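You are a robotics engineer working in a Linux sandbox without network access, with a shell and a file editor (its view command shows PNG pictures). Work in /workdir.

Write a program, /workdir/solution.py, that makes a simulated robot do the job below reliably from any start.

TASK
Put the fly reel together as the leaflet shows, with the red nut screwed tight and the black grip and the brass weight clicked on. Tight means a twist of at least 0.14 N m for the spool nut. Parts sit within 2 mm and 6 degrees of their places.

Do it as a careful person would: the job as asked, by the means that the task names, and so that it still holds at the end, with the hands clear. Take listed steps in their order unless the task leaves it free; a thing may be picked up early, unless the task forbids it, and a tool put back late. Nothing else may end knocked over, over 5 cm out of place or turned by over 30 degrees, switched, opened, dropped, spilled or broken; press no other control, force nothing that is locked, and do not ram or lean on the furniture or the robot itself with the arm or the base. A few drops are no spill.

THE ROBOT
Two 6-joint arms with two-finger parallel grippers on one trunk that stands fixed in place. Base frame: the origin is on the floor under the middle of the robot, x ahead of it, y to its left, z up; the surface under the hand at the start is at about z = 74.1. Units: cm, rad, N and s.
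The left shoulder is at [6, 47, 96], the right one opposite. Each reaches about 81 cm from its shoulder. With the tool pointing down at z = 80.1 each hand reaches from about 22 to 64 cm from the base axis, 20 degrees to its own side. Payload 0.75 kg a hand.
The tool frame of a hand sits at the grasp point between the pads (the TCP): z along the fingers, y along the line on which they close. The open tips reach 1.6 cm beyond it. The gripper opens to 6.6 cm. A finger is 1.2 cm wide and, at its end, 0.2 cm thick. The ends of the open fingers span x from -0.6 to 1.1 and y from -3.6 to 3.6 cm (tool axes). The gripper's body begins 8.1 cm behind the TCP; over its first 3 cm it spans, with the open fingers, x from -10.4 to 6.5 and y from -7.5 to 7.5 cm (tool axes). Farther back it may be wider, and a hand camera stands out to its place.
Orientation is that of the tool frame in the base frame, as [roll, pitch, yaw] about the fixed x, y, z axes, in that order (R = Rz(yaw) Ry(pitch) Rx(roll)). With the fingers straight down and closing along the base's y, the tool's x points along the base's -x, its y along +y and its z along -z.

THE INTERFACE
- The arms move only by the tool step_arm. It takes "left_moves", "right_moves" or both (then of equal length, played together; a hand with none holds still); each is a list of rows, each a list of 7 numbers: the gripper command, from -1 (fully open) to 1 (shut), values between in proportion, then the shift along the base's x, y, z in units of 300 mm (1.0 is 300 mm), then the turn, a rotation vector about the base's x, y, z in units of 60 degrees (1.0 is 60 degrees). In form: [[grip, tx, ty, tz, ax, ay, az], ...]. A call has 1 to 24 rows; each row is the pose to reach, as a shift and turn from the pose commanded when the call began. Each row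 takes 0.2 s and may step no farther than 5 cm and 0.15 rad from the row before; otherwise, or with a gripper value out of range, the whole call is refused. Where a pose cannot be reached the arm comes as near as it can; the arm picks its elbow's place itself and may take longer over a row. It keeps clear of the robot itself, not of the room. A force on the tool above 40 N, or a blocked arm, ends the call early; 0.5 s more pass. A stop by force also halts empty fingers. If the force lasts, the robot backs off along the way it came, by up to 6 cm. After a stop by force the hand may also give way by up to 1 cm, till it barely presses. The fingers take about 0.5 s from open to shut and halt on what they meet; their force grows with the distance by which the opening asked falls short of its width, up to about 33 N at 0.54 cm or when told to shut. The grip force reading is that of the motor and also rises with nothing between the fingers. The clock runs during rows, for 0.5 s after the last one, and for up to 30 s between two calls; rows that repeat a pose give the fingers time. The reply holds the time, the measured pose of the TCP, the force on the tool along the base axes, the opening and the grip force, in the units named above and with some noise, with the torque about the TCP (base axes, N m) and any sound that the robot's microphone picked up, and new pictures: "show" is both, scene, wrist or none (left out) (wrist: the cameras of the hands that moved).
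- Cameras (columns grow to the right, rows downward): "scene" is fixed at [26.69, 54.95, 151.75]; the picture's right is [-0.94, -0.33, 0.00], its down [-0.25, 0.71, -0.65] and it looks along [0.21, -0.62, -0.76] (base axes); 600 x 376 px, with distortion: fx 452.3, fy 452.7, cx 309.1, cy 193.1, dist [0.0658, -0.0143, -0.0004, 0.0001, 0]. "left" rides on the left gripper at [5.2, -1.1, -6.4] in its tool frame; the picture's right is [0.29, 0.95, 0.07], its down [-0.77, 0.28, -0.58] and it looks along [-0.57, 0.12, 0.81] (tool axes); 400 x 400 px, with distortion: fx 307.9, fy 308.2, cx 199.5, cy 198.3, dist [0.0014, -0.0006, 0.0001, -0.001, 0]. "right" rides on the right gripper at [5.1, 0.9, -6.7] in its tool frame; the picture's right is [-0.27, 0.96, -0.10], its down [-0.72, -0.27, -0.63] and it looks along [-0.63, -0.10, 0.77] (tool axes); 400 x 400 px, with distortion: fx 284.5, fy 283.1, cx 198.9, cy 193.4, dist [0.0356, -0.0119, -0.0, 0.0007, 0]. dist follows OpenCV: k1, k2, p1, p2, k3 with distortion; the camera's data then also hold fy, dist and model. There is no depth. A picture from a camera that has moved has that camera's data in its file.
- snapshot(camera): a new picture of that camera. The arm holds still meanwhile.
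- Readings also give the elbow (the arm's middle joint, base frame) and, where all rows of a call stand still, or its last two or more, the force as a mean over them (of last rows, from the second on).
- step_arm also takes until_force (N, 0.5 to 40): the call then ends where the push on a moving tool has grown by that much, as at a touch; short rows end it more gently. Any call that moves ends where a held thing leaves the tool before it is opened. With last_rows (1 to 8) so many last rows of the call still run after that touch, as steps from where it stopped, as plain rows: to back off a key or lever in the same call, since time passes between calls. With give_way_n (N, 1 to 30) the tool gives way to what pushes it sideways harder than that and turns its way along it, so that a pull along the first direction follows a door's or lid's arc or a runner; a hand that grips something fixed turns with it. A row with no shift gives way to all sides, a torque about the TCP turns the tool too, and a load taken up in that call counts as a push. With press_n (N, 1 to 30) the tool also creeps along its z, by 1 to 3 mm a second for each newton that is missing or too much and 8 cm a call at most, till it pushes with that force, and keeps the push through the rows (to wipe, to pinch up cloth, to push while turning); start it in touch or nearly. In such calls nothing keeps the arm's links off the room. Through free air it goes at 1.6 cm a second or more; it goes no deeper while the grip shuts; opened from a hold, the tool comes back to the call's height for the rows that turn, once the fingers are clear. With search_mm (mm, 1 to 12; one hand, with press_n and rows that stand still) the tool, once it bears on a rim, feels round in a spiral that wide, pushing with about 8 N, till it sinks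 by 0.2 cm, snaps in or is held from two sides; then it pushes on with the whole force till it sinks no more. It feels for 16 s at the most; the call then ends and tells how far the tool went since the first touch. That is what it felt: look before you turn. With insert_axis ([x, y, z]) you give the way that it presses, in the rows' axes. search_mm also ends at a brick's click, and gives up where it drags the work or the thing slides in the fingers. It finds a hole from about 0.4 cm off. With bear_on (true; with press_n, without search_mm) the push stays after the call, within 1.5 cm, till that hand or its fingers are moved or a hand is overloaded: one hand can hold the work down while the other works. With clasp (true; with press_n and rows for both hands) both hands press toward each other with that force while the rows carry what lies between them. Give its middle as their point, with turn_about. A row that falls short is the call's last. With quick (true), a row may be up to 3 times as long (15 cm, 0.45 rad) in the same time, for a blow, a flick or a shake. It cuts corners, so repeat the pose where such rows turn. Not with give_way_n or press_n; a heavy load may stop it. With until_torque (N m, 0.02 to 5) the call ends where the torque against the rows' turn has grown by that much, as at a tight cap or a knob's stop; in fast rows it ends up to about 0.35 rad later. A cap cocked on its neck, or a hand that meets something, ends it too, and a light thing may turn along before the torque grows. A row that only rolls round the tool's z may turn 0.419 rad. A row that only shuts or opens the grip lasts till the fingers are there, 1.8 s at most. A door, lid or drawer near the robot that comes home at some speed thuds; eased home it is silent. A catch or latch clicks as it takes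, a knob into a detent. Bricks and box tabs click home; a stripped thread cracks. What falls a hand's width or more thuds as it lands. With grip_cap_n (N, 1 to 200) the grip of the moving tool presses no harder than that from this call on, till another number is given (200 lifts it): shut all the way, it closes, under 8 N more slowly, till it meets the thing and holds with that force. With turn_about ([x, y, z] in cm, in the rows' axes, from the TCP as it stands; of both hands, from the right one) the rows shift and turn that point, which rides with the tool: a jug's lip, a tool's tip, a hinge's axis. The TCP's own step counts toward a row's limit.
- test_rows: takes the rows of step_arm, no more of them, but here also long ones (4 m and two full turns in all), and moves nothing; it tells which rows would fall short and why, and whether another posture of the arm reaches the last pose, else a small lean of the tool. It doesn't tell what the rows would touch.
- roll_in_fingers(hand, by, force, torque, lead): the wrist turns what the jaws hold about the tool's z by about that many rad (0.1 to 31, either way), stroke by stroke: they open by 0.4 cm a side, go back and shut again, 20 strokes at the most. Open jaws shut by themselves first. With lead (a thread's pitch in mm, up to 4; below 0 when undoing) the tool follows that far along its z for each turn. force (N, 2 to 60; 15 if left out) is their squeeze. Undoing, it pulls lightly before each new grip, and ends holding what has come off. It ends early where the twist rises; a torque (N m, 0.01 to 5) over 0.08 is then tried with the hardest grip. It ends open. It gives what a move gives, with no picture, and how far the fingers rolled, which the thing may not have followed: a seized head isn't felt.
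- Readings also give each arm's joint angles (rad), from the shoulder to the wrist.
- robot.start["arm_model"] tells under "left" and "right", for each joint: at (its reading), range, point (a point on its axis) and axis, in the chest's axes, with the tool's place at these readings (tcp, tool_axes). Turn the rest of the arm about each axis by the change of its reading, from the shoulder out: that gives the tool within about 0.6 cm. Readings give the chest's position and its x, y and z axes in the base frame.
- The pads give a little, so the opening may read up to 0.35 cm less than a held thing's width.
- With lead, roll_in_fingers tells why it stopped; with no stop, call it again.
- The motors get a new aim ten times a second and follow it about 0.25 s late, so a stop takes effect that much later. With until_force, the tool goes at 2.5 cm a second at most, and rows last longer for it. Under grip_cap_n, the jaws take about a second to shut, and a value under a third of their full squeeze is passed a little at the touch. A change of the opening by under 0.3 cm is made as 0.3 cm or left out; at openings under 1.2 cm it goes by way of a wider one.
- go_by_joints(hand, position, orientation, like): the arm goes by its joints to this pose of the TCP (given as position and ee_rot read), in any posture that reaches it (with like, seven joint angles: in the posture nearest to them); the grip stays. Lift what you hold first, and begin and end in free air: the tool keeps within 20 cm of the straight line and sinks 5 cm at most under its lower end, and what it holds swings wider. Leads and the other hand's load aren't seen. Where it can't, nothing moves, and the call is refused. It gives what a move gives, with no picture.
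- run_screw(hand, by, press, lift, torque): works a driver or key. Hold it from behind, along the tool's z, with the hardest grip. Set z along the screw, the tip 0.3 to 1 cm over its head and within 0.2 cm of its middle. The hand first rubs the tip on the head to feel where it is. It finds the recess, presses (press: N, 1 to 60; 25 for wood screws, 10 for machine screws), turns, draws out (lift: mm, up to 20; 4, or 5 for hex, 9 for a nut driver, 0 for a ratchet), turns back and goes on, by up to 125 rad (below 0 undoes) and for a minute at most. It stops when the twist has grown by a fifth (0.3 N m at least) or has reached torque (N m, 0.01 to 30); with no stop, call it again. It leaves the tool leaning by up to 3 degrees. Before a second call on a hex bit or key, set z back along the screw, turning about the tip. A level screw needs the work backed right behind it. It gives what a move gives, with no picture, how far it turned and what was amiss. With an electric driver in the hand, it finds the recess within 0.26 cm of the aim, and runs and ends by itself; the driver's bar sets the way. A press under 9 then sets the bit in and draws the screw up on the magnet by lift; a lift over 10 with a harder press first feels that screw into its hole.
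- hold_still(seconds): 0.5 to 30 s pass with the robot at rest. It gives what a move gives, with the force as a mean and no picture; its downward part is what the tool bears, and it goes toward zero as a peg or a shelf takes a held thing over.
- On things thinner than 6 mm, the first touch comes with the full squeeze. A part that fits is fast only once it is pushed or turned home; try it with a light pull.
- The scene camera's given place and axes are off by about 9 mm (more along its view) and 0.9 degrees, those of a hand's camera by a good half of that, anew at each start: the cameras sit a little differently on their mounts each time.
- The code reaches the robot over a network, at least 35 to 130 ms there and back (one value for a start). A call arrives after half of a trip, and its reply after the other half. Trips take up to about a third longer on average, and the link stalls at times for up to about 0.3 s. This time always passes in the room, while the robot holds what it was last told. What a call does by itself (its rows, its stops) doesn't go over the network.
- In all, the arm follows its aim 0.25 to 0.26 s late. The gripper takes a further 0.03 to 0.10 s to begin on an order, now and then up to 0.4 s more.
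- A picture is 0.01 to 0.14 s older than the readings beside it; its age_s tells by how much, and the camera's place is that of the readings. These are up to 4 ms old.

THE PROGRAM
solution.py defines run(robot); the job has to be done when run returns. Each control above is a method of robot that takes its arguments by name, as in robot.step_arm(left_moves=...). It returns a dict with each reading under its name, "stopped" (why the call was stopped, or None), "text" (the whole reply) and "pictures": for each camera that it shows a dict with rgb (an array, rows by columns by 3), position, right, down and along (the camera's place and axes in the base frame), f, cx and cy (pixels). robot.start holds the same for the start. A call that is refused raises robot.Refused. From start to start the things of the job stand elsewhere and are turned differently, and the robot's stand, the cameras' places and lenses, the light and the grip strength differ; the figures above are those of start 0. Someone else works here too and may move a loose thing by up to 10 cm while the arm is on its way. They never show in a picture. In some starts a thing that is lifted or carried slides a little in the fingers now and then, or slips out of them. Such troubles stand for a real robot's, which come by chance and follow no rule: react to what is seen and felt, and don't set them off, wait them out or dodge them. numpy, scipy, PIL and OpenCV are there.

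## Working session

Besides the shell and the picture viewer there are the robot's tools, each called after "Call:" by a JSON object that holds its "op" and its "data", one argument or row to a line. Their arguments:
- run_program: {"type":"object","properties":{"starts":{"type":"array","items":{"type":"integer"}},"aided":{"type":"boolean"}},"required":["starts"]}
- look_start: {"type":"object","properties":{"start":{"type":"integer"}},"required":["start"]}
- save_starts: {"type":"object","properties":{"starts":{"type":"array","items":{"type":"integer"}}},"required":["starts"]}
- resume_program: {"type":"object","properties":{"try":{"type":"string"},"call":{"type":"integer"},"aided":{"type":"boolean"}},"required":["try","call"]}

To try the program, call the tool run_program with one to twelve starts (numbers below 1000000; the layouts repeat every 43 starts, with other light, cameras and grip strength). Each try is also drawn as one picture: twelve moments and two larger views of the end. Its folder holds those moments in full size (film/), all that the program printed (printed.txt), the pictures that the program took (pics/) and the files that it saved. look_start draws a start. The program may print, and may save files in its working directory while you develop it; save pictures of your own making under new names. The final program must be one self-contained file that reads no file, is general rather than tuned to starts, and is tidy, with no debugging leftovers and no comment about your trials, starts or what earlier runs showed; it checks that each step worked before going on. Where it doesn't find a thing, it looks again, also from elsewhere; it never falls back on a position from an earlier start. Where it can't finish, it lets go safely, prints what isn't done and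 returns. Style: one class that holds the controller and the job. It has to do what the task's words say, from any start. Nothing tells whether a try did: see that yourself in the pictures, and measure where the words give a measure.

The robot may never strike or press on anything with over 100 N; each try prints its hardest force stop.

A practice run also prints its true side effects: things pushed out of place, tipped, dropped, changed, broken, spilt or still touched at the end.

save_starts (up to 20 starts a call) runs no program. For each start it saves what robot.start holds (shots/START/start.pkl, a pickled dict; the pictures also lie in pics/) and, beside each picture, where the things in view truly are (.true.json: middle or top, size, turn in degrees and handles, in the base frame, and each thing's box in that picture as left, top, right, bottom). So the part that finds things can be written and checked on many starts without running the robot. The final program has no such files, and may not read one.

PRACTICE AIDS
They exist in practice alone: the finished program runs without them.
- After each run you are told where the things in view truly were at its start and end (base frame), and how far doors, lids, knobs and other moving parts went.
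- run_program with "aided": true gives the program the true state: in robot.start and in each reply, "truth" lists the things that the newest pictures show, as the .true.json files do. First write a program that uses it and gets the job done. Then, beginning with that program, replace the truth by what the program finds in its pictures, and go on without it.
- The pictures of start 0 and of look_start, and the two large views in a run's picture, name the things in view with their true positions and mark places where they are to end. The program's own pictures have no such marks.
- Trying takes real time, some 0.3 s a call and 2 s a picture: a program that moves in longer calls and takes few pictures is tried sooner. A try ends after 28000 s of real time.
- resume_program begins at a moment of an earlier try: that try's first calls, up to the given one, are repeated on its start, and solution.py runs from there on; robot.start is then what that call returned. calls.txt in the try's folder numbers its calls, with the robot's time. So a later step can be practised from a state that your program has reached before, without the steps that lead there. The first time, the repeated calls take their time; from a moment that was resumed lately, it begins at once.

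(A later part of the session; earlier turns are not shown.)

```bash
cd /workdir && cat src/20_vision.py
```

```text
# ---------------------------------------------------------------- outlines in pictures

def project(view, points):
    """Pixels of points given in the camera's axes."""
    depth = np.maximum(points[..., 2], 0.3)
    x, y = np.clip(points[..., 0] / depth, -1.3, 1.3), np.clip(points[..., 1] / depth, -1.3, 1.3)
    k1, k2, p1, p2, k3 = view["dist"]
    r = x * x + y * y
    gain = 1 + r * (k1 + r * (k2 + r * k3))
    return np.stack([view["f"] * (x * gain + 2 * p1 * x * y + p2 * (r + 2 * x * x)) + view["cx"],
                     view["fy"] * (y * gain + p1 * (r + 2 * y * y) + 2 * p2 * x * y) + view["cy"]], -1)


def sight_lines(view, pixels):
    lens = np.array([[view["f"], 0, view["cx"]], [0, view["fy"], view["cy"]], [0, 0, 1.0]])
    flat = cv2.undistortPoints(np.asarray(pixels, float).reshape(-1, 1, 2), lens, np.array(view["dist"], float))
    return np.c_[flat[:, 0], np.ones(len(flat))]


def at_pixels(image, pixels):
    return image[tuple((pixels[..., 1 - i] + 0.5).astype(int).clip(0, image.shape[i] - 1) for i in (0, 1))]


def edge_field(image, blur, floor):
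    """Edge direction as a doubled angle, with a strength that levels off at one."""
    smooth = cv2.GaussianBlur(image, (0, 0), blur)
    slope = cv2.Sobel(smooth, -1, 1, 0) + 1j * cv2.Sobel(smooth, -1, 0, 1)
    field = (slope ** 2).sum(2) / (8 * (smooth.mean(2) + 60) / 160) ** 2
    return (field / (np.abs(field) + floor ** 2)).astype(np.complex64)


def blocked(points, eye, tubes):
    """Whether the line from each point to the eye passes through one of the tubes."""
    out = np.zeros(len(points), bool)
    way = eye - points
    climb = np.where(np.abs(way[:, 2]) < 1e-6, 1e-6, way[:, 2])
    for x, y, inner, outer, foot, top in tubes:
        ends = np.sort([(foot + 0.02 - points[:, 2]) / climb, (top - 0.02 - points[:, 2]) / climb], axis=0)
        first, last = np.clip(ends, 0, 1)
        start = points[:, :2] - (x, y)
        closest = -(start * way[:, :2]).sum(1) / ((way[:, :2] ** 2).sum(1) + 1e-9)
        near, *far = (norm(start + way[:, :2] * t[:, None], axis=1)
                      for t in (np.clip(closest, first, last), first, last))
        out |= (last > first) & (near < outer - 0.01) & (np.maximum(*far) > inner + 0.01)
    return out


def outline(shape, eye, step):
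    """Points and tangents of the edges that show from the eye, all in the part's own axes."""
    points, tangents, lines = [], [], list(shape.get("lines", ()))

    def ring(x, y, radius, z, slopes=None):
        axes = about(2, np.linspace(0, 2 * np.pi, max(10, int(2 * np.pi * radius / step)), endpoint=False))
        if slopes:
            ahead = axes[..., 0] @ (eye - (x, y, z)) - radius
            below, above = (rise * ahead - run * (eye[2] - z) for run, rise in slopes)
            axes = axes[below * above < 0]
        points.append((x, y, z) + radius * axes[..., 0])
        tangents.append(axes[..., 1])

    for x, y, radius, z in shape.get("rings", ()):
        ring(x, y, radius, z)
    for x, y, *profile in shape.get("flanks", ()):
        away, slopes = eye[:2] - (x, y), np.diff(profile, axis=0).tolist()
        for i, (run, rise) in enumerate(slopes):
            radius, z = profile[i]
            if i:
                ring(x, y, radius, z, slopes[i - 1:i + 1])
            grazing = (radius + run / rise * (eye[2] - z)) / (norm(away) + 1e-6)
            for angle in heading(away) + np.arccos([grazing] * 2) * (-1, 1) if abs(grazing) < 1 else ():
                lines.append([(x + r * np.cos(angle), y + r * np.sin(angle), z) for r, z in profile[i:i + 2]])
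    for start, end in np.array(lines, float):
        count = int(norm(np.cross(end - start, eye - start)) / norm(eye - start) / step) + 1
        points.append(start + np.outer(np.arange(count) + 0.5, end - start) / count)
        tangents.append(np.tile((end - start) / norm(end - start), (count, 1)))
    points, tangents = np.vstack(points), np.vstack(tangents)
    shown = ~blocked(points, eye, shape.get("solid", ()))
    return points[shown], tangents[shown]


def trace(view, shape, place, spacing=2.5):
    """The outline of a thing in a view: its points in the room, pixels, normals, and the share in sight."""
    eye, seen = point(view["camera"]), inv(view["camera"]) @ place
    own, tangents = outline(shape, point(inv(seen)), spacing * norm(point(seen)) / view["f"])
    points, pixels = carry(place, own), project(view, carry(seen, own))
    along = project(view, carry(seen, own + 0.01 * tangents)) - pixels
    normals = along[:, ::-1] * (1, -1) / (norm(along, axis=1)[:, None] + 1e-9)
    clear = at_pixels(view["clear"], pixels)
    for other, spot in view["around"]:
        if other is not shape and clear.any() and norm(point(spot - place)) < 20:
            clear &= ~blocked(carry(inv(spot), points), point(inv(spot), *eye), other["solid"])
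    return points[clear], pixels[clear], normals[clear], clear.sum() / max(len(clear), 1)


def agreement(view, pixels, normals):
    """How well the picture's edges run along an outline, from 0 for not at all to 1."""
    return (at_pixels(view["field"], pixels) @ (normals @ (1, -1j)) ** 2).real / (len(normals) + 2)


def nearest_edges(view, pixels, normals, reach):
    """For each pixel the best colour edge across it, and how distinct that is, from 0 to 1."""
    steps = np.arange(-reach - 1, reach + 1.01, 0.5)
    spots = (pixels[:, None] + normals[:, None] * steps[:, None]).astype(np.float32)
    along = (normals[:, None, ::-1] * (1, -1)).astype(np.float32)
    colours = sum(cv2.remap(view["image"], spots + side * along, None, cv2.INTER_CUBIC,
                            borderMode=cv2.BORDER_REPLICATE) for side in (-1, 0, 1)) / 3
    slope = norm(colours[:, 2:] - colours[:, :-2], axis=2)
    before, peak, after = slope[:, :-2], slope[:, 1:-1], slope[:, 2:]
    distinct = (peak >= np.maximum(before, after)) * peak ** 2 / (peak ** 2 + (3 * view["grain"]) ** 2)
    merit = distinct * peak ** 0.4 / (1 + (steps[2:-2] / reach) ** 2)
    best = (np.arange(len(pixels)), merit.argmax(1))
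    bend = np.minimum(before[best] - 2 * peak[best] + after[best], -1e-6)
    offset = steps[2:-2][best[1]] + 0.25 * (before[best] - after[best]) / bend
    return pixels + normals * offset[:, None], distinct[best]


def refine(shape, place, views, doubt, axes=np.eye(3), reaches=(5, 3, 2, 1.5)):
    """Fit a pose to the edges in the views; doubt is its spread along and about the given axes."""
    moved, prior = np.zeros(6), np.diag(1 / np.square(doubt))
    pivot = pose(axes, middle(shape, place))
    for reach in reaches:
        matches, trust = [], []
        for view in views:
            points, pixels, normals, _ = trace(view, shape, pivot @ nudge(moved) @ inv(pivot) @ place)
            if len(points):
                edges, distinct = nearest_edges(view, pixels, normals, reach)
                matches.append((view, carry(inv(pivot @ nudge(moved)), points), edges, normals))
                trust += list(0.3 * distinct ** 2)
        for _ in range(4 if matches else 0):
            trials = pivot @ np.array([nudge(moved + step) for step in 1e-4 * np.eye(7, 6)])
            misses = np.hstack([((project(view, carry(inv(view["camera"]) @ trials, points)) - edges) * normals).sum(-1)
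                                for view, points, edges, normals in matches])
            slopes = (misses[:6] - misses[6]) / 1e-4
            weighted = trust * slopes / (1 + (misses[6] / (0.35 * reach)) ** 2)
            moved -= np.linalg.solve(weighted @ slopes.T + prior, weighted @ misses[6] + prior @ moved)
    return pivot @ nudge(moved) @ inv(pivot) @ place


def slide(shape, place, views, offsets=np.zeros((1, 3))):
    """The best agreement of a thing's outline with the views over some shifts, and the pose that has it."""
    total, shares = np.zeros(len(offsets)), 0.02
    for view in views:
        points, pixels, normals, share = trace(view, shape, place)
        few = slice(None, None, len(points) // max(160, 30000 // len(offsets)) + 1)
        moves = project(view, carry(inv(view["camera"]), points[few] + 0.01 * np.eye(3)[:, None])) - pixels[few]
        total += share * agreement(view, pixels[few] + np.tensordot(100 * offsets, moves, 1), normals[few])
        shares += share
    return total.max() / shares, shift(*offsets[total.argmax()]) @ place


def match(shape, place, views, reach, depth, tilt=0.02, turn=False):
    """Seek a thing up to `reach` aside and `depth` higher or lower, if asked in any turn; gives agreement and pose."""
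    rays = [point(view["camera"]) - middle(shape, place) for view in views]
    step, ray = 0.006 * norm(rays, axis=1).min(), np.mean(rays, axis=0)
    offsets = grid(spread(reach, step), spread(reach, step), spread(depth, 0.4)) @ [(1, 0, 0), (0, 1, 0), ray / ray[2]]
    doubt = (0.5, 0.5, depth + 0.03, tilt, tilt, 0.2)
    twins = 2 if lying(place) else 12 if turn and "through" not in shape else 0
    yaws = np.arange(0, 2 * np.pi / twins, 0.131) if twins else [0]
    rough = sorted((slide(shape, turned(shape, place, yaw), views, offsets) for yaw in yaws), key=lambda fit: -fit[0])
    place = best_of(slide(shape, refine(shape, start, views, doubt), views) for _, start in rough[:2])[1]
    if lying(place):
        alike = [refine(shape, turned(shape, place, np.pi), views, doubt)]
    else:
        alike = [place @ pose(about(2, 2 * np.pi * i / twins)) for i in range(1, twins)]
    place = max([place, *alike], key=lambda twin: evidence(shape, twin, views))
    return slide(shape, refine(shape, place, views, doubt, reaches=(3, 2, 1.5)), views)


def evidence(shape, place, views):
    """How much more of a thing's outline the views show than chance would."""
    traces = [(view, *trace(view, shape, place)[1:]) for view in views]
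    return sum(share * (agreement(view, pixels, normals) - 0.2) for view, pixels, normals, share in traces)


def tint(place, radius, views):
    """The colour along a circle, as log(red / green) and log(green / blue)."""
    circle = carry(place, about(2, np.arange(12) * np.pi / 6) @ (radius, 0, 0))
    pixels = [at_pixels(view["image"], project(view, carry(inv(view["camera"]), circle))) for view in views]
    return np.median(-np.diff(np.log(np.vstack(pixels) + 8), axis=1), axis=0)


def coloured_like(name, place, views):
    shape, (low, high) = SHAPES[name], TINTS[name]
    colour = tint(place @ shift(z=0.55 * shape["height"]), 0.5 * shape["radius"], views)
    return bool((colour > low).all() and (colour < high).all())


def attitudes(shape, foot):
    """The poses in which a part can rest on a point: upright, on its head, on its side."""
    poses = [shift(*foot)]
    if not shape.get("through", True):
        poses.append(shift(*foot) @ pose(about(0, np.pi), (0, 0, shape["height"])))
    if shape["radius"] < 1.5:
        profile = shape["flanks"][0][2:]
        (thin, _), (thick, at) = profile[0], max(profile)
        axis = about(1, np.pi / 2 - (thick - thin) / max(at, 1))
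        poses.append(shift(*foot) @ pose(axis, (-shape["height"] / 2, 0, thin)))
    return poses


def print_marks(views):
    """Points in the room for small marks that two views both show."""
    finder, found, points = cv2.SIFT_create(500), [], [np.zeros((0, 3))]
    for view in views:
        marks, looks = finder.detectAndCompute(np.ascontiguousarray(view["rgb"][..., 1]), view["clear"].astype(np.uint8))
        if len(marks) > 5:
            rays = sight_lines(view, [mark.pt for mark in marks]) @ view["camera"][:3, :3].T
            found.append((point(view["camera"]), rays / norm(rays, axis=1)[:, None], looks))
    for (eye, rays, looks), (other_eye, other_rays, other_looks) in itertools.combinations(found, 2):
        pairs = [(one.queryIdx, one.trainIdx) for one, two in cv2.BFMatcher().knnMatch(looks, other_looks, k=2)
                 if one.distance < 0.7 * two.distance]
        if pairs:
            ray, other = (side[list(index)] for side, index in zip((rays, other_rays), zip(*pairs)))
            across = np.cross(ray, other)
            sine = norm(across, axis=1) + 1e-9
            length = (np.cross(other_eye - eye, other) * across).sum(1) / sine ** 2
            good = (sine > 0.12) & (length > 5) & (np.abs(across @ (other_eye - eye)) < 0.4 * sine)
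            points.append((eye + length[:, None] * ray)[good])
    return np.vstack(points)


def top_view(views, z):
    """Colours and edges of the level plane at a height, as a map of the cells of AREA."""
    spots = np.dstack([AREA, np.full(AREA.shape[:2], z)]).astype(np.float32)
    colours, field, total = 0, 0, 0.03
    for view in views:
        local = carry(inv(view["camera"]), spots).astype(np.float32)
        pixels = project(view, local).astype(np.float32)
        shown = (at_pixels(view["clear"], pixels) & (local[..., 2] > 5)).astype(np.float32)
        weight = cv2.erode(shown, np.ones((7, 7))) * ((view["camera"][2, 3] - z) / norm(local, axis=-1)) ** 4
        image = cv2.remap(view["image"], pixels, None, cv2.INTER_LINEAR)
        colours += weight[..., None] * image
        field += weight * edge_field(image, 1.0, 3)
        total += weight
    return colours / total[..., None], field / total


def echo(field, points, tangents, blur):
    """For each cell of a map, how well its edges run along a flat outline that is set down there."""
    cells = np.rint(points[:, :2] / CELL).astype(int)
    size = np.abs(cells).max()
    stamp = np.zeros((2 * size + 1,) * 2, complex)
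    np.add.at(stamp, tuple(cells.T[::-1] + size), -(tangents[:, 0] + 1j * tangents[:, 1]) ** 2 / len(cells))
    total = sum(cv2.filter2D(part(field).astype(np.float32), -1, part(stamp).astype(np.float32),
                             borderType=cv2.BORDER_CONSTANT) for part in (np.real, np.imag))
    return cv2.GaussianBlur(total, (0, 0), blur / CELL)


def peaks(scores, count):
    """The highest local maxima of a map, as (score, x and y)."""
    tops = scores >= cv2.dilate(scores, np.ones((17, 17)))
    return [(scores[tops][i], AREA[tops][i]) for i in np.argsort(-scores[tops])[:count]]
```

```bash
cd /workdir && cat src/30_motion.py src/40_seeing.py
```

```text
class ReelJob:
    """The controller of both arms, what it knows of the table, and the steps of the job.

    A step that goes wrong raises RuntimeError and is then tried afresh.
    """

    def __init__(self, robot):
        self.robot, self.reply = robot, robot.start
        self.arm, self.errors, self.mount, self.aim = {}, {}, {}, {}
        for hand in HANDS:
            picture = robot.start["pictures"][hand]
            camera = pose(np.transpose([picture[axis] for axis in ("right", "down", "along")]), picture["position"])
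            self.arm[hand], self.errors[hand] = read_arm(robot.start, hand), 0 * ERROR_SIZES
            self.mount[hand] = inv(read_tool(robot.start, hand)) @ camera
        self.jaws = dict.fromkeys(HANDS, WIDE)
        self.level = 74.4
        self.places = {"trunk": shift()}
        self.frontier = 46.0
        self.held = {}
        self.sightings, self.stays, self.misfit = [], {"frame": 0, "spool": 0}, 0.0

    # ------------------------------------------------------------ moving

    def read(self, hand):
        return joint_angles(self.arm[hand], read_tool(self.reply, hand))

    def joints(self, hand):
        read = self.read(hand)
        return read + misreading(self.arm[hand], read, self.errors[hand])

    def tool(self, hand):
        return tool_pose(self.arm[hand], self.joints(hand))

    def settle(self, hand):
        """Command the pose that the arm stands at, so that the rows' origin is known."""
        read = self.read(hand)
        aim = self.aim[hand] = tool_pose(self.arm[hand], read - trailing(self.arm[hand], read, 0))
        try:
            self.reply = self.robot.go_by_joints(
                hand=hand, position=aim[:3, 3].tolist(), like=list(self.reply[hand + "_joint angles"]),
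                orientation=Rotation.from_matrix(aim[:3, :3]).as_euler("xyz").tolist())
        except self.robot.Refused:
            self.aim[hand] = read_tool(self.reply, hand)

    def send(self, hand, aims, show="none"):
        """Play commanded poses as rows of step_arm."""
        poses = [self.aim[hand]]
        for aim in aims:
            poses += list(between(poses[-1], aim, steps_for(poses[-1], aim, 4.5, 0.145)))
        for first in range(1, len(poses), 24):
            origin, batch = poses[first - 1], poses[first:first + 24]
            rows = [[1 - 2 * self.jaws[hand] / WIDE, *(aim - origin)[:3, 3] / 30,
                     *spin_of(aim[:3, :3] @ origin[:3, :3].T) * 3 / np.pi] for aim in batch]
            self.reply = self.robot.step_arm(**{hand + "_moves": np.array(rows).tolist()},
                                             show=show if first + 24 >= len(poses) else "none")
            self.aim[hand] = batch[-1]
            if self.reply["stopped"] or "out of reach" in self.reply["text"]:
                why = self.reply["stopped"] or "out of reach"
                self.settle(hand)
                raise RuntimeError(f"the {hand} arm stopped ({why})")

    def follow(self, hand, path, push=0.0, rest=0, show="none"):
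        """Go through true joint angles, allowing for friction, and bear down with a force if asked."""
        arm, errors, path = self.arm[hand], self.errors[hand], np.array(path)
        if not np.isfinite(path).all():
            raise RuntimeError(f"the {hand} arm does not reach that far")
        read = path - misreading(arm, path - misreading(arm, path, errors), errors)
        way = np.clip(np.diff(np.vstack([self.read(hand), read]), axis=0) / 0.002, -1, 1)
        if push:
            way[:, 1:3] = 1, 0
        aims = list(tool_pose(arm, read - trailing(arm, read, way) + push * yielding(arm, read[-1])))
        self.send(hand, aims + aims[-1:] * (rest + (show != "none")), show)

    def line(self, hand, goal, stride=0.7, **how):
        start = self.tool(hand)
        self.follow(hand, joint_angles(self.arm[hand], between(start, goal, steps_for(start, goal, stride))), **how)

    def set_jaws(self, hand, opening, show="none"):
        self.jaws[hand] = min(opening, WIDE)
        self.send(hand, [self.aim[hand]] * 2, show)
        return self.reply[hand + "_grip_width"]

    def room(self, hand, tools, opening, but=()):
        """The least gap between the hand, with what it holds, and the things around, for each tool pose."""
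        finger = np.array(FINGER_BALLS) + (0, opening / 2, 0, 0)
        balls = [*finger, *finger * (1, -1, 1, 1), *HAND_BALLS, (*point(self.mount[hand], z=-2), 2.2)]
        if hand in self.held:
            name, grasp = self.held[hand]
            radius = SHAPES[name]["radius"]
            rim = about(2, np.arange(8) * np.pi / 4) @ (0.75 * radius, 0, 0.1 * radius)
            balls += [(*spot, 0.4 * radius) for spot in carry(grasp, rim)]
        balls = np.array(balls)
        centres = carry(tools, balls[:, :3])
        gaps = [distance_to(SHAPES[name], carry(inv(place), centres))
                for name, place in self.places.items() if name not in ("mat", *but)]
        if "leaflet" not in self.places:
            rise = centres[..., 2] - self.level
            gaps.append(np.maximum((self.frontier - centres[..., 0]) * np.cos(SLOPE) + rise * np.sin(SLOPE), rise - 27))
        return (np.min(gaps, axis=0) - balls[:, 3]).min(-1)

    def travel(self, hand, goal, show="none"):
        """Swing to a pose by the joints, drawing the arm in as far as the things in between require."""
        other = HANDS[hand == "left"]
        if goal is not PARKED[hand] and norm((self.tool(other) - PARKED[other])[:3, 3]) > 8:
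            self.travel(other, PARKED[other])
        arm = self.arm[hand]
        ends = np.array([self.joints(hand), joint_angles(arm, goal)])
        if not np.isfinite(ends).all():
            raise RuntimeError(f"the {hand} arm does not reach that far")
        inward = (joint_angles(arm, PARKED[hand]) - ends) * (0, 1, 1, 1, 1, 0)
        ways = []
        for shares in itertools.product((0, 0.25, 0.55, 1), repeat=2):
            stops = np.array([ends[0], *ends + inward * np.c_[list(shares)], ends[1]])
            tools = tool_pose(arm, stops)
            counts = [max(steps_for(tools[i], tools[i + 1], 3), int(np.abs(stops[i + 1] - stops[i]).max() / 0.12))
                      for i in range(3)]
            path = np.vstack([np.linspace(stops[i], stops[i + 1], counts[i] + 1)[1:]
                              for i in range(3) if i == 1 or shares[i // 2]])
            gap = self.room(hand, tool_pose(arm, path), self.reply[hand + "_grip_width"]).min()
            ways.append((len(path) - 60 * min(gap, 2), path))
        self.follow(hand, min(ways, key=lambda way: way[0])[1], show=show)

    def vantages(self, hand, target, distance):
        """Reachable tool poses with room that show a point in the part of the picture that the fingers leave free."""
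        yaw, lean = grid(spread(3, 0.25), spread(0.6, 0.15)).T
        tools = pose(hand_turn(yaw, lean), target) @ shift(*-point(self.mount[hand], 0, -0.22 * distance, distance))
        q = joint_angles(self.arm[hand], tools)
        good = (leeway(self.arm[hand], q) > 0.05) & (self.room(hand, tools, self.reply[hand + "_grip_width"]) > 2.5)
        good &= tools[:, 2, 3] > self.level + 10
        return tools[good], q[good], yaw[good], lean[good]

    # ------------------------------------------------------------ seeing

    def shot(self, hand):
        """The hand's picture in the last reply, made ready for edge work."""
        picture = self.reply["pictures"][hand]
        image = cv2.GaussianBlur(picture["rgb"].astype(np.float32), (0, 0), 0.6)
        return dict(picture, hand=hand, read=self.read(hand), width=self.reply[hand + "_grip_width"], image=image,
                    field=edge_field(image, 1.5, 3), grain=np.median(norm(np.diff(image, axis=0), axis=2)) + 0.1,
                    dist=[float(term) for term in picture["dist"]], held=self.held.get(hand))

    def lens(self, hand, errors):
        """The camera in the tool's axes; what is left of its error turns about the fingertips."""
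        return shift(z=TIPS) @ nudge(errors[14:]) @ shift(z=-TIPS) @ self.mount[hand]

    def view(self, shot):
        """A shot with the camera's pose as now known, the fingers masked, and the things that may hide others."""
        hand, arm, errors = shot["hand"], self.arm[shot["hand"]], self.errors[shot["hand"]]
        tool = tool_pose(arm, shot["read"] + misreading(arm, shot["read"], errors))
        clear = np.pad(np.ones(np.subtract(shot["field"].shape, 6), np.uint8), 3)
        for side in -1, 1:
            corners = np.add(FINGER_CORNERS, (0, shot["width"] / 2, 0)) * (1, side, 1)
            pixels = project(shot, carry(inv(self.mount[hand]), corners)).astype(np.int32)
            cv2.fillConvexPoly(clear, cv2.convexHull(pixels), 0)
        around = [(SHAPES[name], place) for name, place in self.places.items() if "solid" in SHAPES[name]]
        if shot["held"]:
            around.append((SHAPES[shot["held"][0]], tool @ shot["held"][1]))
        return dict(shot, camera=tool @ self.lens(hand, errors), clear=clear > 0, field=shot["field"] * clear,
                    around=around)

    def fit_mount(self, hand, shots):
        """Find how the camera sits on the hand from the edges of the open fingers."""
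        fingers, faceted = (dict(lines=[np.add(edge, (0, WIDE / 2, 0)) * (1, side, 1) for edge in edges for side in (-1, 1)])
                            for edges in (FINGER_EDGES, FINGER_EDGES + FINGER_FACETS))
        clear = np.pad(np.ones(np.subtract(shots[0]["field"].shape, 6), bool), 3)
        views = [dict(shot, camera=self.mount[hand], clear=clear, around=()) for shot in shots]
        steady = dict(views[0], field=clear * np.mean([edge_field(shot["image"], 2, 4) for shot in shots], axis=0))
        axes = self.mount[hand][:3, :3]
        aside = grid(spread(1.1, 0.06), spread(1.1, 0.06), [0]) @ axes.T
        tool = best_of(slide(faceted, shift(*depth * axes[:, 2]), [steady], aside) for depth in spread(3, 0.1))[1]
        self.mount[hand] = inv(refine(fingers, tool, views, [1] * 3 + [0.002] * 3)) @ self.mount[hand]

    def calibrate(self):
        """Fit both arms' errors so that all sightings of a thing agree for as long as it stayed in one place."""
        hands, stays, read, seen, doubt = (np.array([shot[key] for shot in self.sightings])
                                           for key in ("hand", "stay", "read", "seen", "doubt"))
        mean = (stays[:, None] == stays) / doubt ** 2
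        mean /= mean.sum(1, keepdims=True)
        first = np.unique(stays, return_index=True)[1]

        def places(scaled):
            out = np.zeros_like(seen)
            for hand, errors in zip(HANDS, scaled.reshape(2, -1) * ERROR_SIZES):
                own, arm = hands == hand, self.arm[hand]
                tools = tool_pose(arm, read[own] + misreading(arm, read[own], errors))
                out[own] = tools @ self.lens(hand, errors) @ seen[own]
            return out

        def misses(scaled):
            found = places(scaled)
            phase = 12 * heading(found[:, :, 0])
            facts = np.c_[point(found), 6 * found[:, :2, 2], 0.6 * np.cos(phase), 0.6 * np.sin(phase)]
            off = np.r_[((facts - mean @ facts) / doubt[:, None]).ravel(), (mean[first] @ found[:, :2, 2] / slants).ravel()]
            return np.r_[off / (1 + (off / 3) ** 2) ** 0.3, scaled]

        start = np.ravel([self.errors[hand] / ERROR_SIZES for hand in HANDS])
        slants = np.c_[[0.002 if self.even(spot, 5.5) else 0.015 for spot in point(places(start)[first])]]
        fit = least_squares(misses, start, max_nfev=12)
        return fit.cost, dict(zip(HANDS, fit.x.reshape(2, -1) * ERROR_SIZES))

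    def sight(self, name, shot, guess, reach, turn=False):
        """Measure the frame or the spool in one shot and calibrate on it; tells whether it was seen."""
        shape, view = SHAPES[name], self.view(shot)
        if trace(view, shape, guess)[3] < 0.4:
            return False
        score, place = match(shape, guess, [view], reach, reach, 0.1, turn)
        share, seen = trace(view, shape, place)[3], inv(view["camera"]) @ place
        if score < 0.6 or share < 0.5:
            DEBUG(name, 'not seen', score, share)
            return False
        doubt = (0.02 + norm(point(seen)) ** 2 / 40000) / share ** 2
        self.sightings.append(dict(shot, stay=f"{name} {self.stays[name]}", seen=seen, doubt=doubt, score=score))
        misfit, errors = self.calibrate()
        DEBUG(name, shot["hand"], self.stays[name], score, share, misfit - self.misfit, point(place - self.places.get(name, place)))
        if misfit > self.misfit + 25 and norm(point(place - self.places.get(name, place))) > 0.8:
            self.stays[name] += 1
            self.sightings[-1]["stay"] = f"{name} {self.stays[name]}"
            misfit, errors = self.calibrate()
        self.misfit, self.errors = misfit, errors
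        self.places[name] = self.view(shot)["camera"] @ seen
        return True

    def review(self, name):
        """Measure each sighting of a thing again, starting from the best one of its stay, and calibrate anew."""
        for stay in range(self.stays[name] + 1):
            shots = [shot for shot in self.sightings if shot["stay"] == f"{name} {stay}"]
            best = best_of((shot["score"] - 3 * shot["doubt"], shot) for shot in shots)[1]
            for shot in shots:
                view, guess = self.view(shot), self.view(best)["camera"] @ best["seen"]
                shot["seen"] = inv(view["camera"]) @ match(SHAPES[name], guess, [view], 0.3, 0.4, 0.1)[1]
        self.misfit, self.errors = self.calibrate()

    def inside_mat(self, spots):
        """How far points lie within the mat's edge."""
        return ((13, 27) - np.abs(carry(inv(self.places["mat"]), spots)[..., :2])).min(-1)

    def even(self, spot, radius):
        """Whether a thing of some radius lies level at a spot, not across the mat's edge."""
        return "mat" in self.places and not -radius < self.inside_mat(spot)[0] < radius / 3

    def find_leaflet(self, views):
        """Place the leaflet on the leaning plane that holds most of the marks seen above the table."""
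        marks = print_marks(views) - (0, 0, self.level)
        marks = marks[(marks[:, 2] > 2.5) & (marks[:, 2] < 28) & (np.abs(marks[:, 0] - 70) < 30)]
        planes = []
        for turn in about(2, spread(0.7, 0.02)) @ about(1, SLOPE):
            depth, side = (marks @ turn)[:, :2].T
            for far in np.arange(25, 90, 0.4):
                on = np.abs(depth - far) < 0.6
                planes.append((on.sum(), (turn, far, side[on])))
        count, (turn, far, side) = best_of(planes)
        DEBUG('leaflet', count, len(marks))
        if count >= 25:
            low, high = np.percentile(side, (2, 98))
            slack = max(42 - (high - low), 2)
            self.leaflet = dict(boxes=[((0, low - slack, 0), (10, high + slack, 30))])
            self.places["leaflet"] = pose(turn, (*turn[:2, 0] * far / np.cos(SLOPE) ** 2, self.level))

    def find_board(self, name, field, views):
        """Place the mat or the washer rest where a map's edges best follow its rectangle."""
        shape = SHAPES[name]
        points, tangents = outline(shape, np.array([0, 0, 200.0]), CELL)
        score, spot, yaw = max((*peaks(echo(field, points @ about(2, -yaw), tangents @ about(2, -yaw), 0.3), 1)[0], yaw)
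                               for yaw in np.arange(-1, 1, 0.04))
        DEBUG(name, score)
        self.places[name] = refine(shape, pose(about(2, yaw), (*spot, self.level)), views,
                                   (0.5, 0.5, 0.01, 0.001, 0.001, 0.05), reaches=(8, 5, 3))

    def examine(self, name, foot, views, reach, depth):
        """Try a part in each attitude near a point, in the best views of it; gives agreement and pose."""
        shape, fits = SHAPES[name], []
        views = sorted(views, key=lambda view: norm(point(view["camera"]) - foot) ** 2 / (view["camera"][2, 3] - foot[2]))
        views = list(itertools.islice((view for view in views if trace(view, shape, shift(*foot))[3] > 0.6), 5))
        for guess in attitudes(shape, foot):
            if views and coloured_like(name, guess, views):
                score, place = match(shape, guess, views, reach, depth, turn=True)
                if coloured_like(name, place, views):
                    fits.append((score - 0.12 / len(views) ** 2, place))
        return best_of(fits)

    def detect(self, name, views, maps):
        """Look for a part all over the table; maps keeps the top views that were already made of these views."""
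        shape, fits = SHAPES[name], []
        top = {"frame": 1.8, "spool": 2.3, "grip": 1.0}.get(name, shape["height"])
        circle = about(2, np.arange(100) * np.pi / 50)
        for z in 0.3, 1.1, 2.1:
            if -0.7 < z - top < 1.9:
                maps[z] = maps.get(z) or top_view(views, self.level + z)
                colours, field = maps[z]
                colour = -np.diff(np.log(cv2.GaussianBlur(colours, (0, 0), 0.35 * shape["radius"] / CELL) + 8), axis=2)
                odd = norm(colour - np.clip(colour, *TINTS[name]), axis=2)
                scores = echo(field, shape["radius"] * circle[..., 0], circle[..., 1], 0.15) - odd
                for s0, spot in peaks(scores - self.taken(name, np.dstack([AREA, 0 * odd + self.level + z - 0.3])), 5):
                    fits.append(self.examine(name, np.r_[spot, self.level + max(z - top, 0)], views, 0.5, 0.4) + (s0, z))
        DEBUG(name, [np.r_[f[0], f[2:], middle(shape, f[1]), f[1][2, 2]].round(2).tolist() for f in sorted(fits, key=lambda f: -f[0])[:3] if f[1] is not None])
        self.fits = fits
        return best_of(fits)[:2]

    def taken(self, name, spots):
        """Whether points lie in the body of some other part or of the leaflet."""
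        bodies = [(self.leaflet if other == "leaflet" else SHAPES[other], place)
                  for other, place in self.places.items() if other not in (name, "mat", "rest")]
        return np.any([distance_to(body, carry(inv(place), spots)) < 0.3 for body, place in bodies], axis=0)
```

```bash
cd /workdir && cat dev/log.py dev/g.py dev/sub.py dev/e8.py dev/c3.py dev/d2.py dev/mont.py
```

```text
# ---- DEV ONLY
import pickle, time, traceback
np.set_printoptions(precision=2, suppress=True, linewidth=200)
class Tap:
    def __init__(s, robot):
        s.r = robot; s.Refused = robot.Refused; s.start = robot.start; s.f = open('log.pkl', 'wb'); s.n = 0; s.T = {}
        s.keep('start', {}, robot.start)
    def keep(s, name, k, o):
        if isinstance(o, dict):
            for t in o.get('truth') or []: s.T[t['name']] = t
            o = {a: b for a, b in o.items() if a not in ('left', 'right', 'scene')}
        st = [f.name for f in traceback.extract_stack()[:-2] if f.filename.endswith('solution.py')]
        pickle.dump((name, k, o, st), s.f); s.f.flush()
    def __getattr__(s, name):
        def call(**k):
            s.n += 1
            try: o = getattr(s.r, name)(**k)
            except s.Refused as e:
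                print('REFUSED', s.n, name, e); s.keep(name, k, str(e)); raise
            s.keep(name, k, o)
            x = [l for l in o['text'].split('\n') if not l.startswith(('left_', 'right_', 'chest', 'time_s', 'left joints', 'right joints', 'stops so far'))]
            if x and name != 'test_rows': print('   #', s.n, x)
            return o
        return call
_run = run
def run(robot):
    t = time.process_time(); tap = Tap(robot); _run(tap); print('cpu %.0f calls %d' % (time.process_time() - t, tap.n))
import glob,pickle,sys,time
exec(compile(''.join(open(f).read() for f in sorted(glob.glob('/workdir/src/*.py'))),'/workdir/solution.py','exec'))
np.set_printoptions(precision=2,suppress=True,linewidth=200)
from mont import *
def log(name):
    f=open(sorted(glob.glob(f'/workdir/runs/{name}/log.pkl'))[-1],'rb');L=[]
    while 1:
        try:L.append(pickle.load(f))
        except Exception:return L
NM={'reel frame':'frame','cork washer':'washer','click gear':'gear','ball bearing':'bearing','line spool':'spool','spool nut':'nut','crank grip':'grip','counterweight':'weight','washer rest':'rest','rubber work mat':'mat','fly reel leaflet':'leaflet'}
def truth(L):
    T={}
    for c in L:
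        if isinstance(c[2],dict):
            for t in c[2].get('truth') or []:T[NM.get(t['name'],t['name'])]=t
    return T
def pics(L): return [(i,c[2]) for i,c in enumerate(L) if i and isinstance(c[2],dict) and c[2].get('pictures')]
QUIET=[0]
def DEBUG(*a):
    if not QUIET[0]:print('  ',*[('%.2f'%x if isinstance(x,(float,np.floating)) else x) for x in a])
class Fake:
    def __init__(s,L):s.start=L[0][2]
def job(name):
    L=log(name);j=ReelJob(Fake(L));S=[]
    for i,o in pics(L):
        j.reply=o;s=j.shot(list(o['pictures'])[0]);s['i']=i;s['truth']={NM.get(t['name']):t for t in o.get('truth') or []};S.append(s)
    return j,S,L
def draw(V,sh,T,k=3,r=100):
    ims=[]
    for s in V:
        uv=trace(s,sh,T,2)[1]
        if not len(uv):continue
        u=np.round((uv.min(0)+uv.max(0))/2)-.5;im=cv2.resize(np.clip(cv2.getRectSubPix(s['rgb'],(r,r),tuple(u))*1.2,0,255).astype(np.uint8),None,fx=k,fy=k,interpolation=cv2.INTER_CUBIC)
        for p in (uv-u+r/2)*k-.5:cv2.circle(im,tuple(np.round(p).astype(int)),int(k>2),(0,255,255),-1)
        ims.append(lab(im[::-1,::-1],s.get('i','')))
    return ims
STARTS=['018_start22','018_start38']+['019_start%d'%s for s in(0,5,7,10,14,17,18,23,28,30,32,36)]
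import glob
def sub(a,b,n=1):
    hit=[f for f in sorted(glob.glob('/workdir/src/*.py')) if a in open(f).read()]
    assert hit and (n==0 or sum(open(f).read().count(a) for f in hit)==n),(hit,a)
    for f in hit:
        s=open(f).read();open(f,'w').write(s.replace(a,b))
def run(robot):
    j=ReelJob(robot);T=robot.T
    for h in HANDS:j.settle(h)
    for h,sg in zip(HANDS,(1,-1)):
        for x,y in [(26,4),(40,4),(54,4),(54,19),(40,19),(26,19),(26,34),(40,34),(54,34)]:
            tools,q,yaw,lean=j.vantages(h,(x,sg*y,j.level),30)
            i=(abs(yaw)*.3+abs(lean+.15)).argmin()
            j.travel(h,tools[i],show='wrist')
    f=T['reel frame'];j.frontier=max(46,f['centre'][0]+7);j.places['frame']=pose(about(2,np.radians(f['yaw'])),[*f['centre'][:2],f['foot_top_z'][0]])@shift(y=-.75)
    for h in HANDS[::-1]:
        tools,q,yaw,lean=j.vantages(h,j.places['frame'][:3,3],22)
        u=q*(1,1,.7,1,1,.4);ch=[norm(u-u.mean(0),axis=1).argmin()]
        for _ in range(7):ch.append(norm(u[:,None]-u[ch],axis=2).min(1).argmax())
        for i in sorted(ch,key=lambda i:q[i,5]):
            try:j.travel(h,tools[i],show='wrist')
            except RuntimeError as e:print('ERR',e)
    if PROBE:
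        h='right'
        for y in(-10,-25):
          for yaw,lean in((0,0),(1.57,0),(.8,0),(-.8,0),(0,-.3),(3.1,.4),(2.2,.2)):
            try:
                G=pose(hand_turn(yaw,lean),(31,y,92));j.travel(h,G);A=j.aim[h]
                o=robot.test_rows(right_moves=[[-1,(x-A[0,3])/30,0,(77-A[2,3])/30,0,0,0] for x in np.linspace(29,17.5,24)])
                xs=np.linspace(29,17.5,24);print(y,yaw,lean,o['text'][:400],'\n',j.room(h,pose(A[:3,:3],np.c_[xs,0*xs+y,0*xs+77]),6.6,but=['frame']))
            except RuntimeError as e:print('ERR',e)
from g import *
def first(j,S):
    for h in HANDS:j.fit_mount(h,[s for s in S[:18] if s['hand']==h])
def spot(j,V):
    c,_=top_view([j.view(s) for s in V],j.level+.8)
    green=np.clip((c[...,1]-np.maximum(c[...,0],(c[...,0]+c[...,2])/2))/(c[...,1]+10)-.15,0,.15)*(c[...,2]>.8*c[...,0])
    p=peaks(cv2.GaussianBlur(green,(0,0),3/CELL),2);DEBUG(p);return p[0][1]
QUIET[0]=len(sys.argv)<2
for n in sys.argv[1:] or STARTS:
    j,S,L=job(n);first(j,S);t=time.time()
    p0=spot(j,S[:18]);T=truth(L)['mat'];j.places['mat']=pose(about(2,np.radians(T['yaw']+90)),T['centre'])
    for s in S:
        j.level=j.places['frame'][2,3] if 'frame' in j.places else j.level
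        if s['i']<23 and trace(j.view(s),SHAPES['frame'],shift(*p0,j.level))[3]<.6:continue
        j.sight('frame',s,shift(*spot(j,[s]),j.level),2.4,True)
    j.review('frame')
    j.places['frame']=match(SHAPES['frame'],j.places['frame'],[j.view(s) for s in S[-4:]],.2,.1,turn=True)[1]
    T=truth(L)['frame'];F=j.places['frame'];print(n,point(F,y=.75)-[*T['centre'][:2],T['foot_top_z'][0]],np.degrees(heading(F[:3,0]))-T['yaw'],np.degrees(F[:2,2]),len(j.sightings),j.stays,'%.0f %.0fs'%(j.misfit,time.time()-t))
    for h in HANDS:DEBUG(np.degrees(j.errors[h][:12]).round(1),j.errors[h][12:15],np.degrees(j.errors[h][15:]))
    del j.robot;j.sightings=[{k:x[k] for k in('hand','stay','read','seen','doubt','i')} for x in j.sightings];pickle.dump(j.__dict__,open(f'/tmp/{n}.pkl','wb'))
from g import *
QUIET[0]=len(sys.argv)<2
for n in sys.argv[1:] or STARTS:
    j,S,L=job(n);j.__dict__.update(pickle.load(open(f'/tmp/{n}.pkl','rb')));T=truth(L);P,off=pickle.load(open(f'/tmp/{n}_P.pkl','rb'));j.level=j.places['frame'][2,3]
    t=time.time();V=[j.view(s) for s in S];j.find_leaflet(V);t1=time.time();maps={.3:top_view(V,j.level+.3)};o=n[9:]
    for k in('mat','rest'):
        j.find_board(k,maps[.3][1],V);o+=' %s %.1f %.0f'%(k,norm((point(j.places[k])-off-T[k]['centre'])[:2]),(np.degrees(heading(j.places[k][:,0]))-T[k]['yaw'])%180-90)
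    if 'leaflet' in j.places:
        Q=j.places['leaflet'];c=point(inv(Q),*T['leaflet']['centre']+off);b=j.leaflet['boxes'][0];o+=' leaf %.1f %.0f [%.0f %.0f]'%(c[0],np.degrees(heading(Q[:,0]))-T['leaflet']['yaw']-90,b[0][1]-c[1],b[1][1]-c[1])
    t2=time.time()
    for k in P:
        sc,Q=j.detect(k,[j.view(s) for s in S],maps);j.places[k]=Q;sh=SHAPES[k];ok=lambda Q:norm((middle(sh,Q)-middle(sh,P[k]))[:2])<1
        o+=' | %s %s%.2f/%.2f %d'%(k[:3],'' if ok(Q) else 'BAD ',sc,max([f[0] for f in j.fits if f[1] is not None and not ok(f[1])],default=0),round(Q[2,2]))
    print(o,'%.0f %.0f %.0f'%(t1-t,t2-t1,time.time()-t2),flush=True)
import pickle,sys,numpy as np,cv2
def load(s): return pickle.load(open(f'/workdir/shots/{s}/start.pkl','rb'))
def mont(ims,cols):
    h=max(i.shape[0] for i in ims);w=max(i.shape[1] for i in ims)
    rows=(len(ims)+cols-1)//cols
    o=np.zeros((rows*h,cols*w,3),np.uint8)
    for k,i in enumerate(ims):
        o[k//cols*h:k//cols*h+i.shape[0],k%cols*w:k%cols*w+i.shape[1]]=i
    return o
def save(n,im): cv2.imwrite('/workdir/v/'+n,im[...,::-1])
if __name__=='__main__':
    save('sc_a.png',mont([load(s)['pictures']['scene']['rgb'] for s in range(0,12)],3))
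    save('l_a.png',mont([load(s)['pictures'][c]['rgb'] for s in range(0,10) for c in ('right','left')],4))
def up(a,k=2): return cv2.resize(a[::-1,::-1].copy(),None,fx=k,fy=k,interpolation=cv2.INTER_CUBIC)
def pic(o): return list(o['pictures'].values())[0]
def lab(im,t):
    im=np.ascontiguousarray(im).copy();cv2.putText(im,str(t),(3,14),0,.45,(255,255,0),1,cv2.LINE_AA);return im
```

```bash
cd /workdir && cat dev/e6h.py dev/e7.py
```

```text
E5={'left': np.array([0.01711, -0.03354, 0.0135, -0.06885, -0.004, 0.02876, -0.0, 0.00764, 0.00067, -0.00093, -0.0283, 0.0]), 'right': np.array([-0.01285, -0.00781, 0.01641, 0.03067, -0.01985, -0.01553, 0.0, 0.00382, -0.0009, -0.00126, 0.00223, 0.0])}
def run(robot):
    b=M(robot,E5);T=b.T;rad=np.radians
    foot=lambda n:np.r_[T[n]['centre'][:2],T[n]['foot_top_z'][0]]
    def st(n): t=T[n];return f"{n} {t['centre'][:2]} z{t['foot_top_z']} yaw {t['yaw']} tilt {t['tilt']}"
    def spindle():
        a=rad(T['reel frame']['yaw']);return foot('reel frame')-.75*np.array([-np.sin(a),np.cos(a),0])
    def pick(h,n,R,dz,w,p=None,x=.28):
        b.tag='pick '+n;p=foot(n) if p is None else p
        G=pose(R,p+[0,0,dz])@shift(-x,0,-1.3)
        b.grip(h,w);b.mv(h,shift(z=11)@G);b.line(h,shift(z=3)@G,v=2,show='wrist');b.line(h,G,show='wrist')
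        o=b.grip(h,0,show='wrist');print(n,'width',o[h+'_grip_width'],o[h+'_gripper_force'],st(n))
        b.tag='held '+n;b.line(h,shift(z=10)@G,v=1.5,show='wrist')
    def put(h,n,R,tip,depths,wig=.12):
        b.tag='put '+n
        d=R@b.tool(h)[:3,:3].T@(b.tool(h)[:3,3]-foot(n))
        b.mv(h,pose(R,tip+d+[0,0,3]));b.line(h,pose(R,tip+d+[0,0,.6]),show='wrist')
        d=b.tool(h)[:3,3]-foot(n);G=pose(R,tip+d)
        for z in -np.array(depths):
          for k in range(4):
            z0=b.tool(h)[2,3]-G[2,3];zz=max(z,z0-.5) if k else z
            if k==0:o=b.line(h,shift(z=z)@G,v=.2,show='wrist')
            else:
                t=np.arange(1,21);r=wig*k*np.minimum(1,np.minimum(t/6,(20-t)/4))
                o=b.follow(h,joint_angles(b.arm[h],pose(R,G[:3,3]+np.c_[r*np.cos(t),r*np.sin(t),z0+(zz-z0)*(.5+t/40)])),show='wrist')
            e=b.tool(h)[:3,3]-G[:3,3]-[0,0,zz]
            print('  %.2f'%zz,k,e,'part-tip',foot(n)-tip,'tilt',T[n]['tilt'],T['reel frame']['centre'][:2],o[h+'_contact_force'])
            if e[2]<.22:break
          else:break
        return G
    def leave(h,n,w):
        b.tag='leave '+n;b.line(h,b.tool(h));b.grip(h,w,show='wrist');b.line(h,shift(z=7)@b.tool(h),v=1.5,show='wrist');print('LEFT',st(n),st('reel frame'))
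    def press(h,n,fs):
        b.tag='press '+n;G=b.tool(h)
        for f in fs:
            G[2,3]=b.tool(h)[2,3]
            o=b.follow(h,[joint_angles(b.arm[h],G)],push=f,hold=1,show='wrist');print('  push',f,b.tool(h)[:3,3],o[h+'_contact_force'],st(n),T['line spool']['tilt'],T['line spool']['yaw'])
    resume('015_start5',65)
    def pin(sg):
        a=rad(T['line spool']['yaw']);return foot('line spool')+[sg*3.6*np.cos(a),sg*3.6*np.sin(a),4.2 if sg>0 else 3.1]
    def toppress(n):
        G=pose(R,np.r_[T[n]['centre'][:2],T[n]['foot_top_z'][1]])@shift(-.28,0,-1.67);b.grip(h,0);b.line(h,shift(z=.5)@G,v=1.5);b.line(h,G,v=.2,show='wrist');press(h,n,[5,12,19,26,32]);b.line(h,shift(z=8)@G,v=1.5,show='wrist');print(st(n),st('reel frame'))
    try:
        h='right';b.grip(h,4.5);b.line(h,shift(z=7)@b.tool(h),v=1.5,show='wrist');b.sync(h)
        n='counterweight';R=hand_turn(rad(10),0);pick(h,n,R,.7,3);put(h,n,R,pin(-1),[0,.3,.6]);press(h,n,[3,6,9,12,15,18,21]);leave(h,n,2.2);toppress(n)
        n='crank grip';d=np.array([-.112,-.991,.077]);p=np.array([41,-33.7,75.4])+d*(1.9-1.35)
        for R1,R2 in((hand_turn(heading(d),rad(-42)),hand_turn(rad(45),rad(44))),(hand_turn(heading(-d),rad(44)),hand_turn(rad(150),rad(-42)))):
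            q=joint_angles(b.arm[h],pose(R1,p));print(q,leeway(b.arm[h],q))
            if leeway(b.arm[h],q)>0:break
        b.mv(h,pose(R,(36,-36,92)));pick(h,n,R1,0,3.6,p=p);print(st(n));b.mv(h,shift(z=5)@b.tool(h))
        G=pose(R2,(34,-20,74.6+1.9))@shift(-.28,0,-1.3);b.mv(h,shift(z=14)@G);b.line(h,shift(z=.6)@G,v=1.5,show='wrist')
        for z in(.2,0,-.2):o=b.line(h,shift(z=z)@G,v=.2,show='wrist');print(z,b.tool(h)[:3,3]-G[:3,3],st(n),o[h+'_contact_force'])
        leave(h,n,3.6)
        pick(h,n,R,2.0,3.4);put(h,n,R,pin(1),[0,.4,.8,1.2,1.6]);press(h,n,[3,6,9,12,15,18,21]);leave(h,n,2.7);toppress(n)
    finally:
        pickle.dump(b.log,open('log.pkl','wb'))
```

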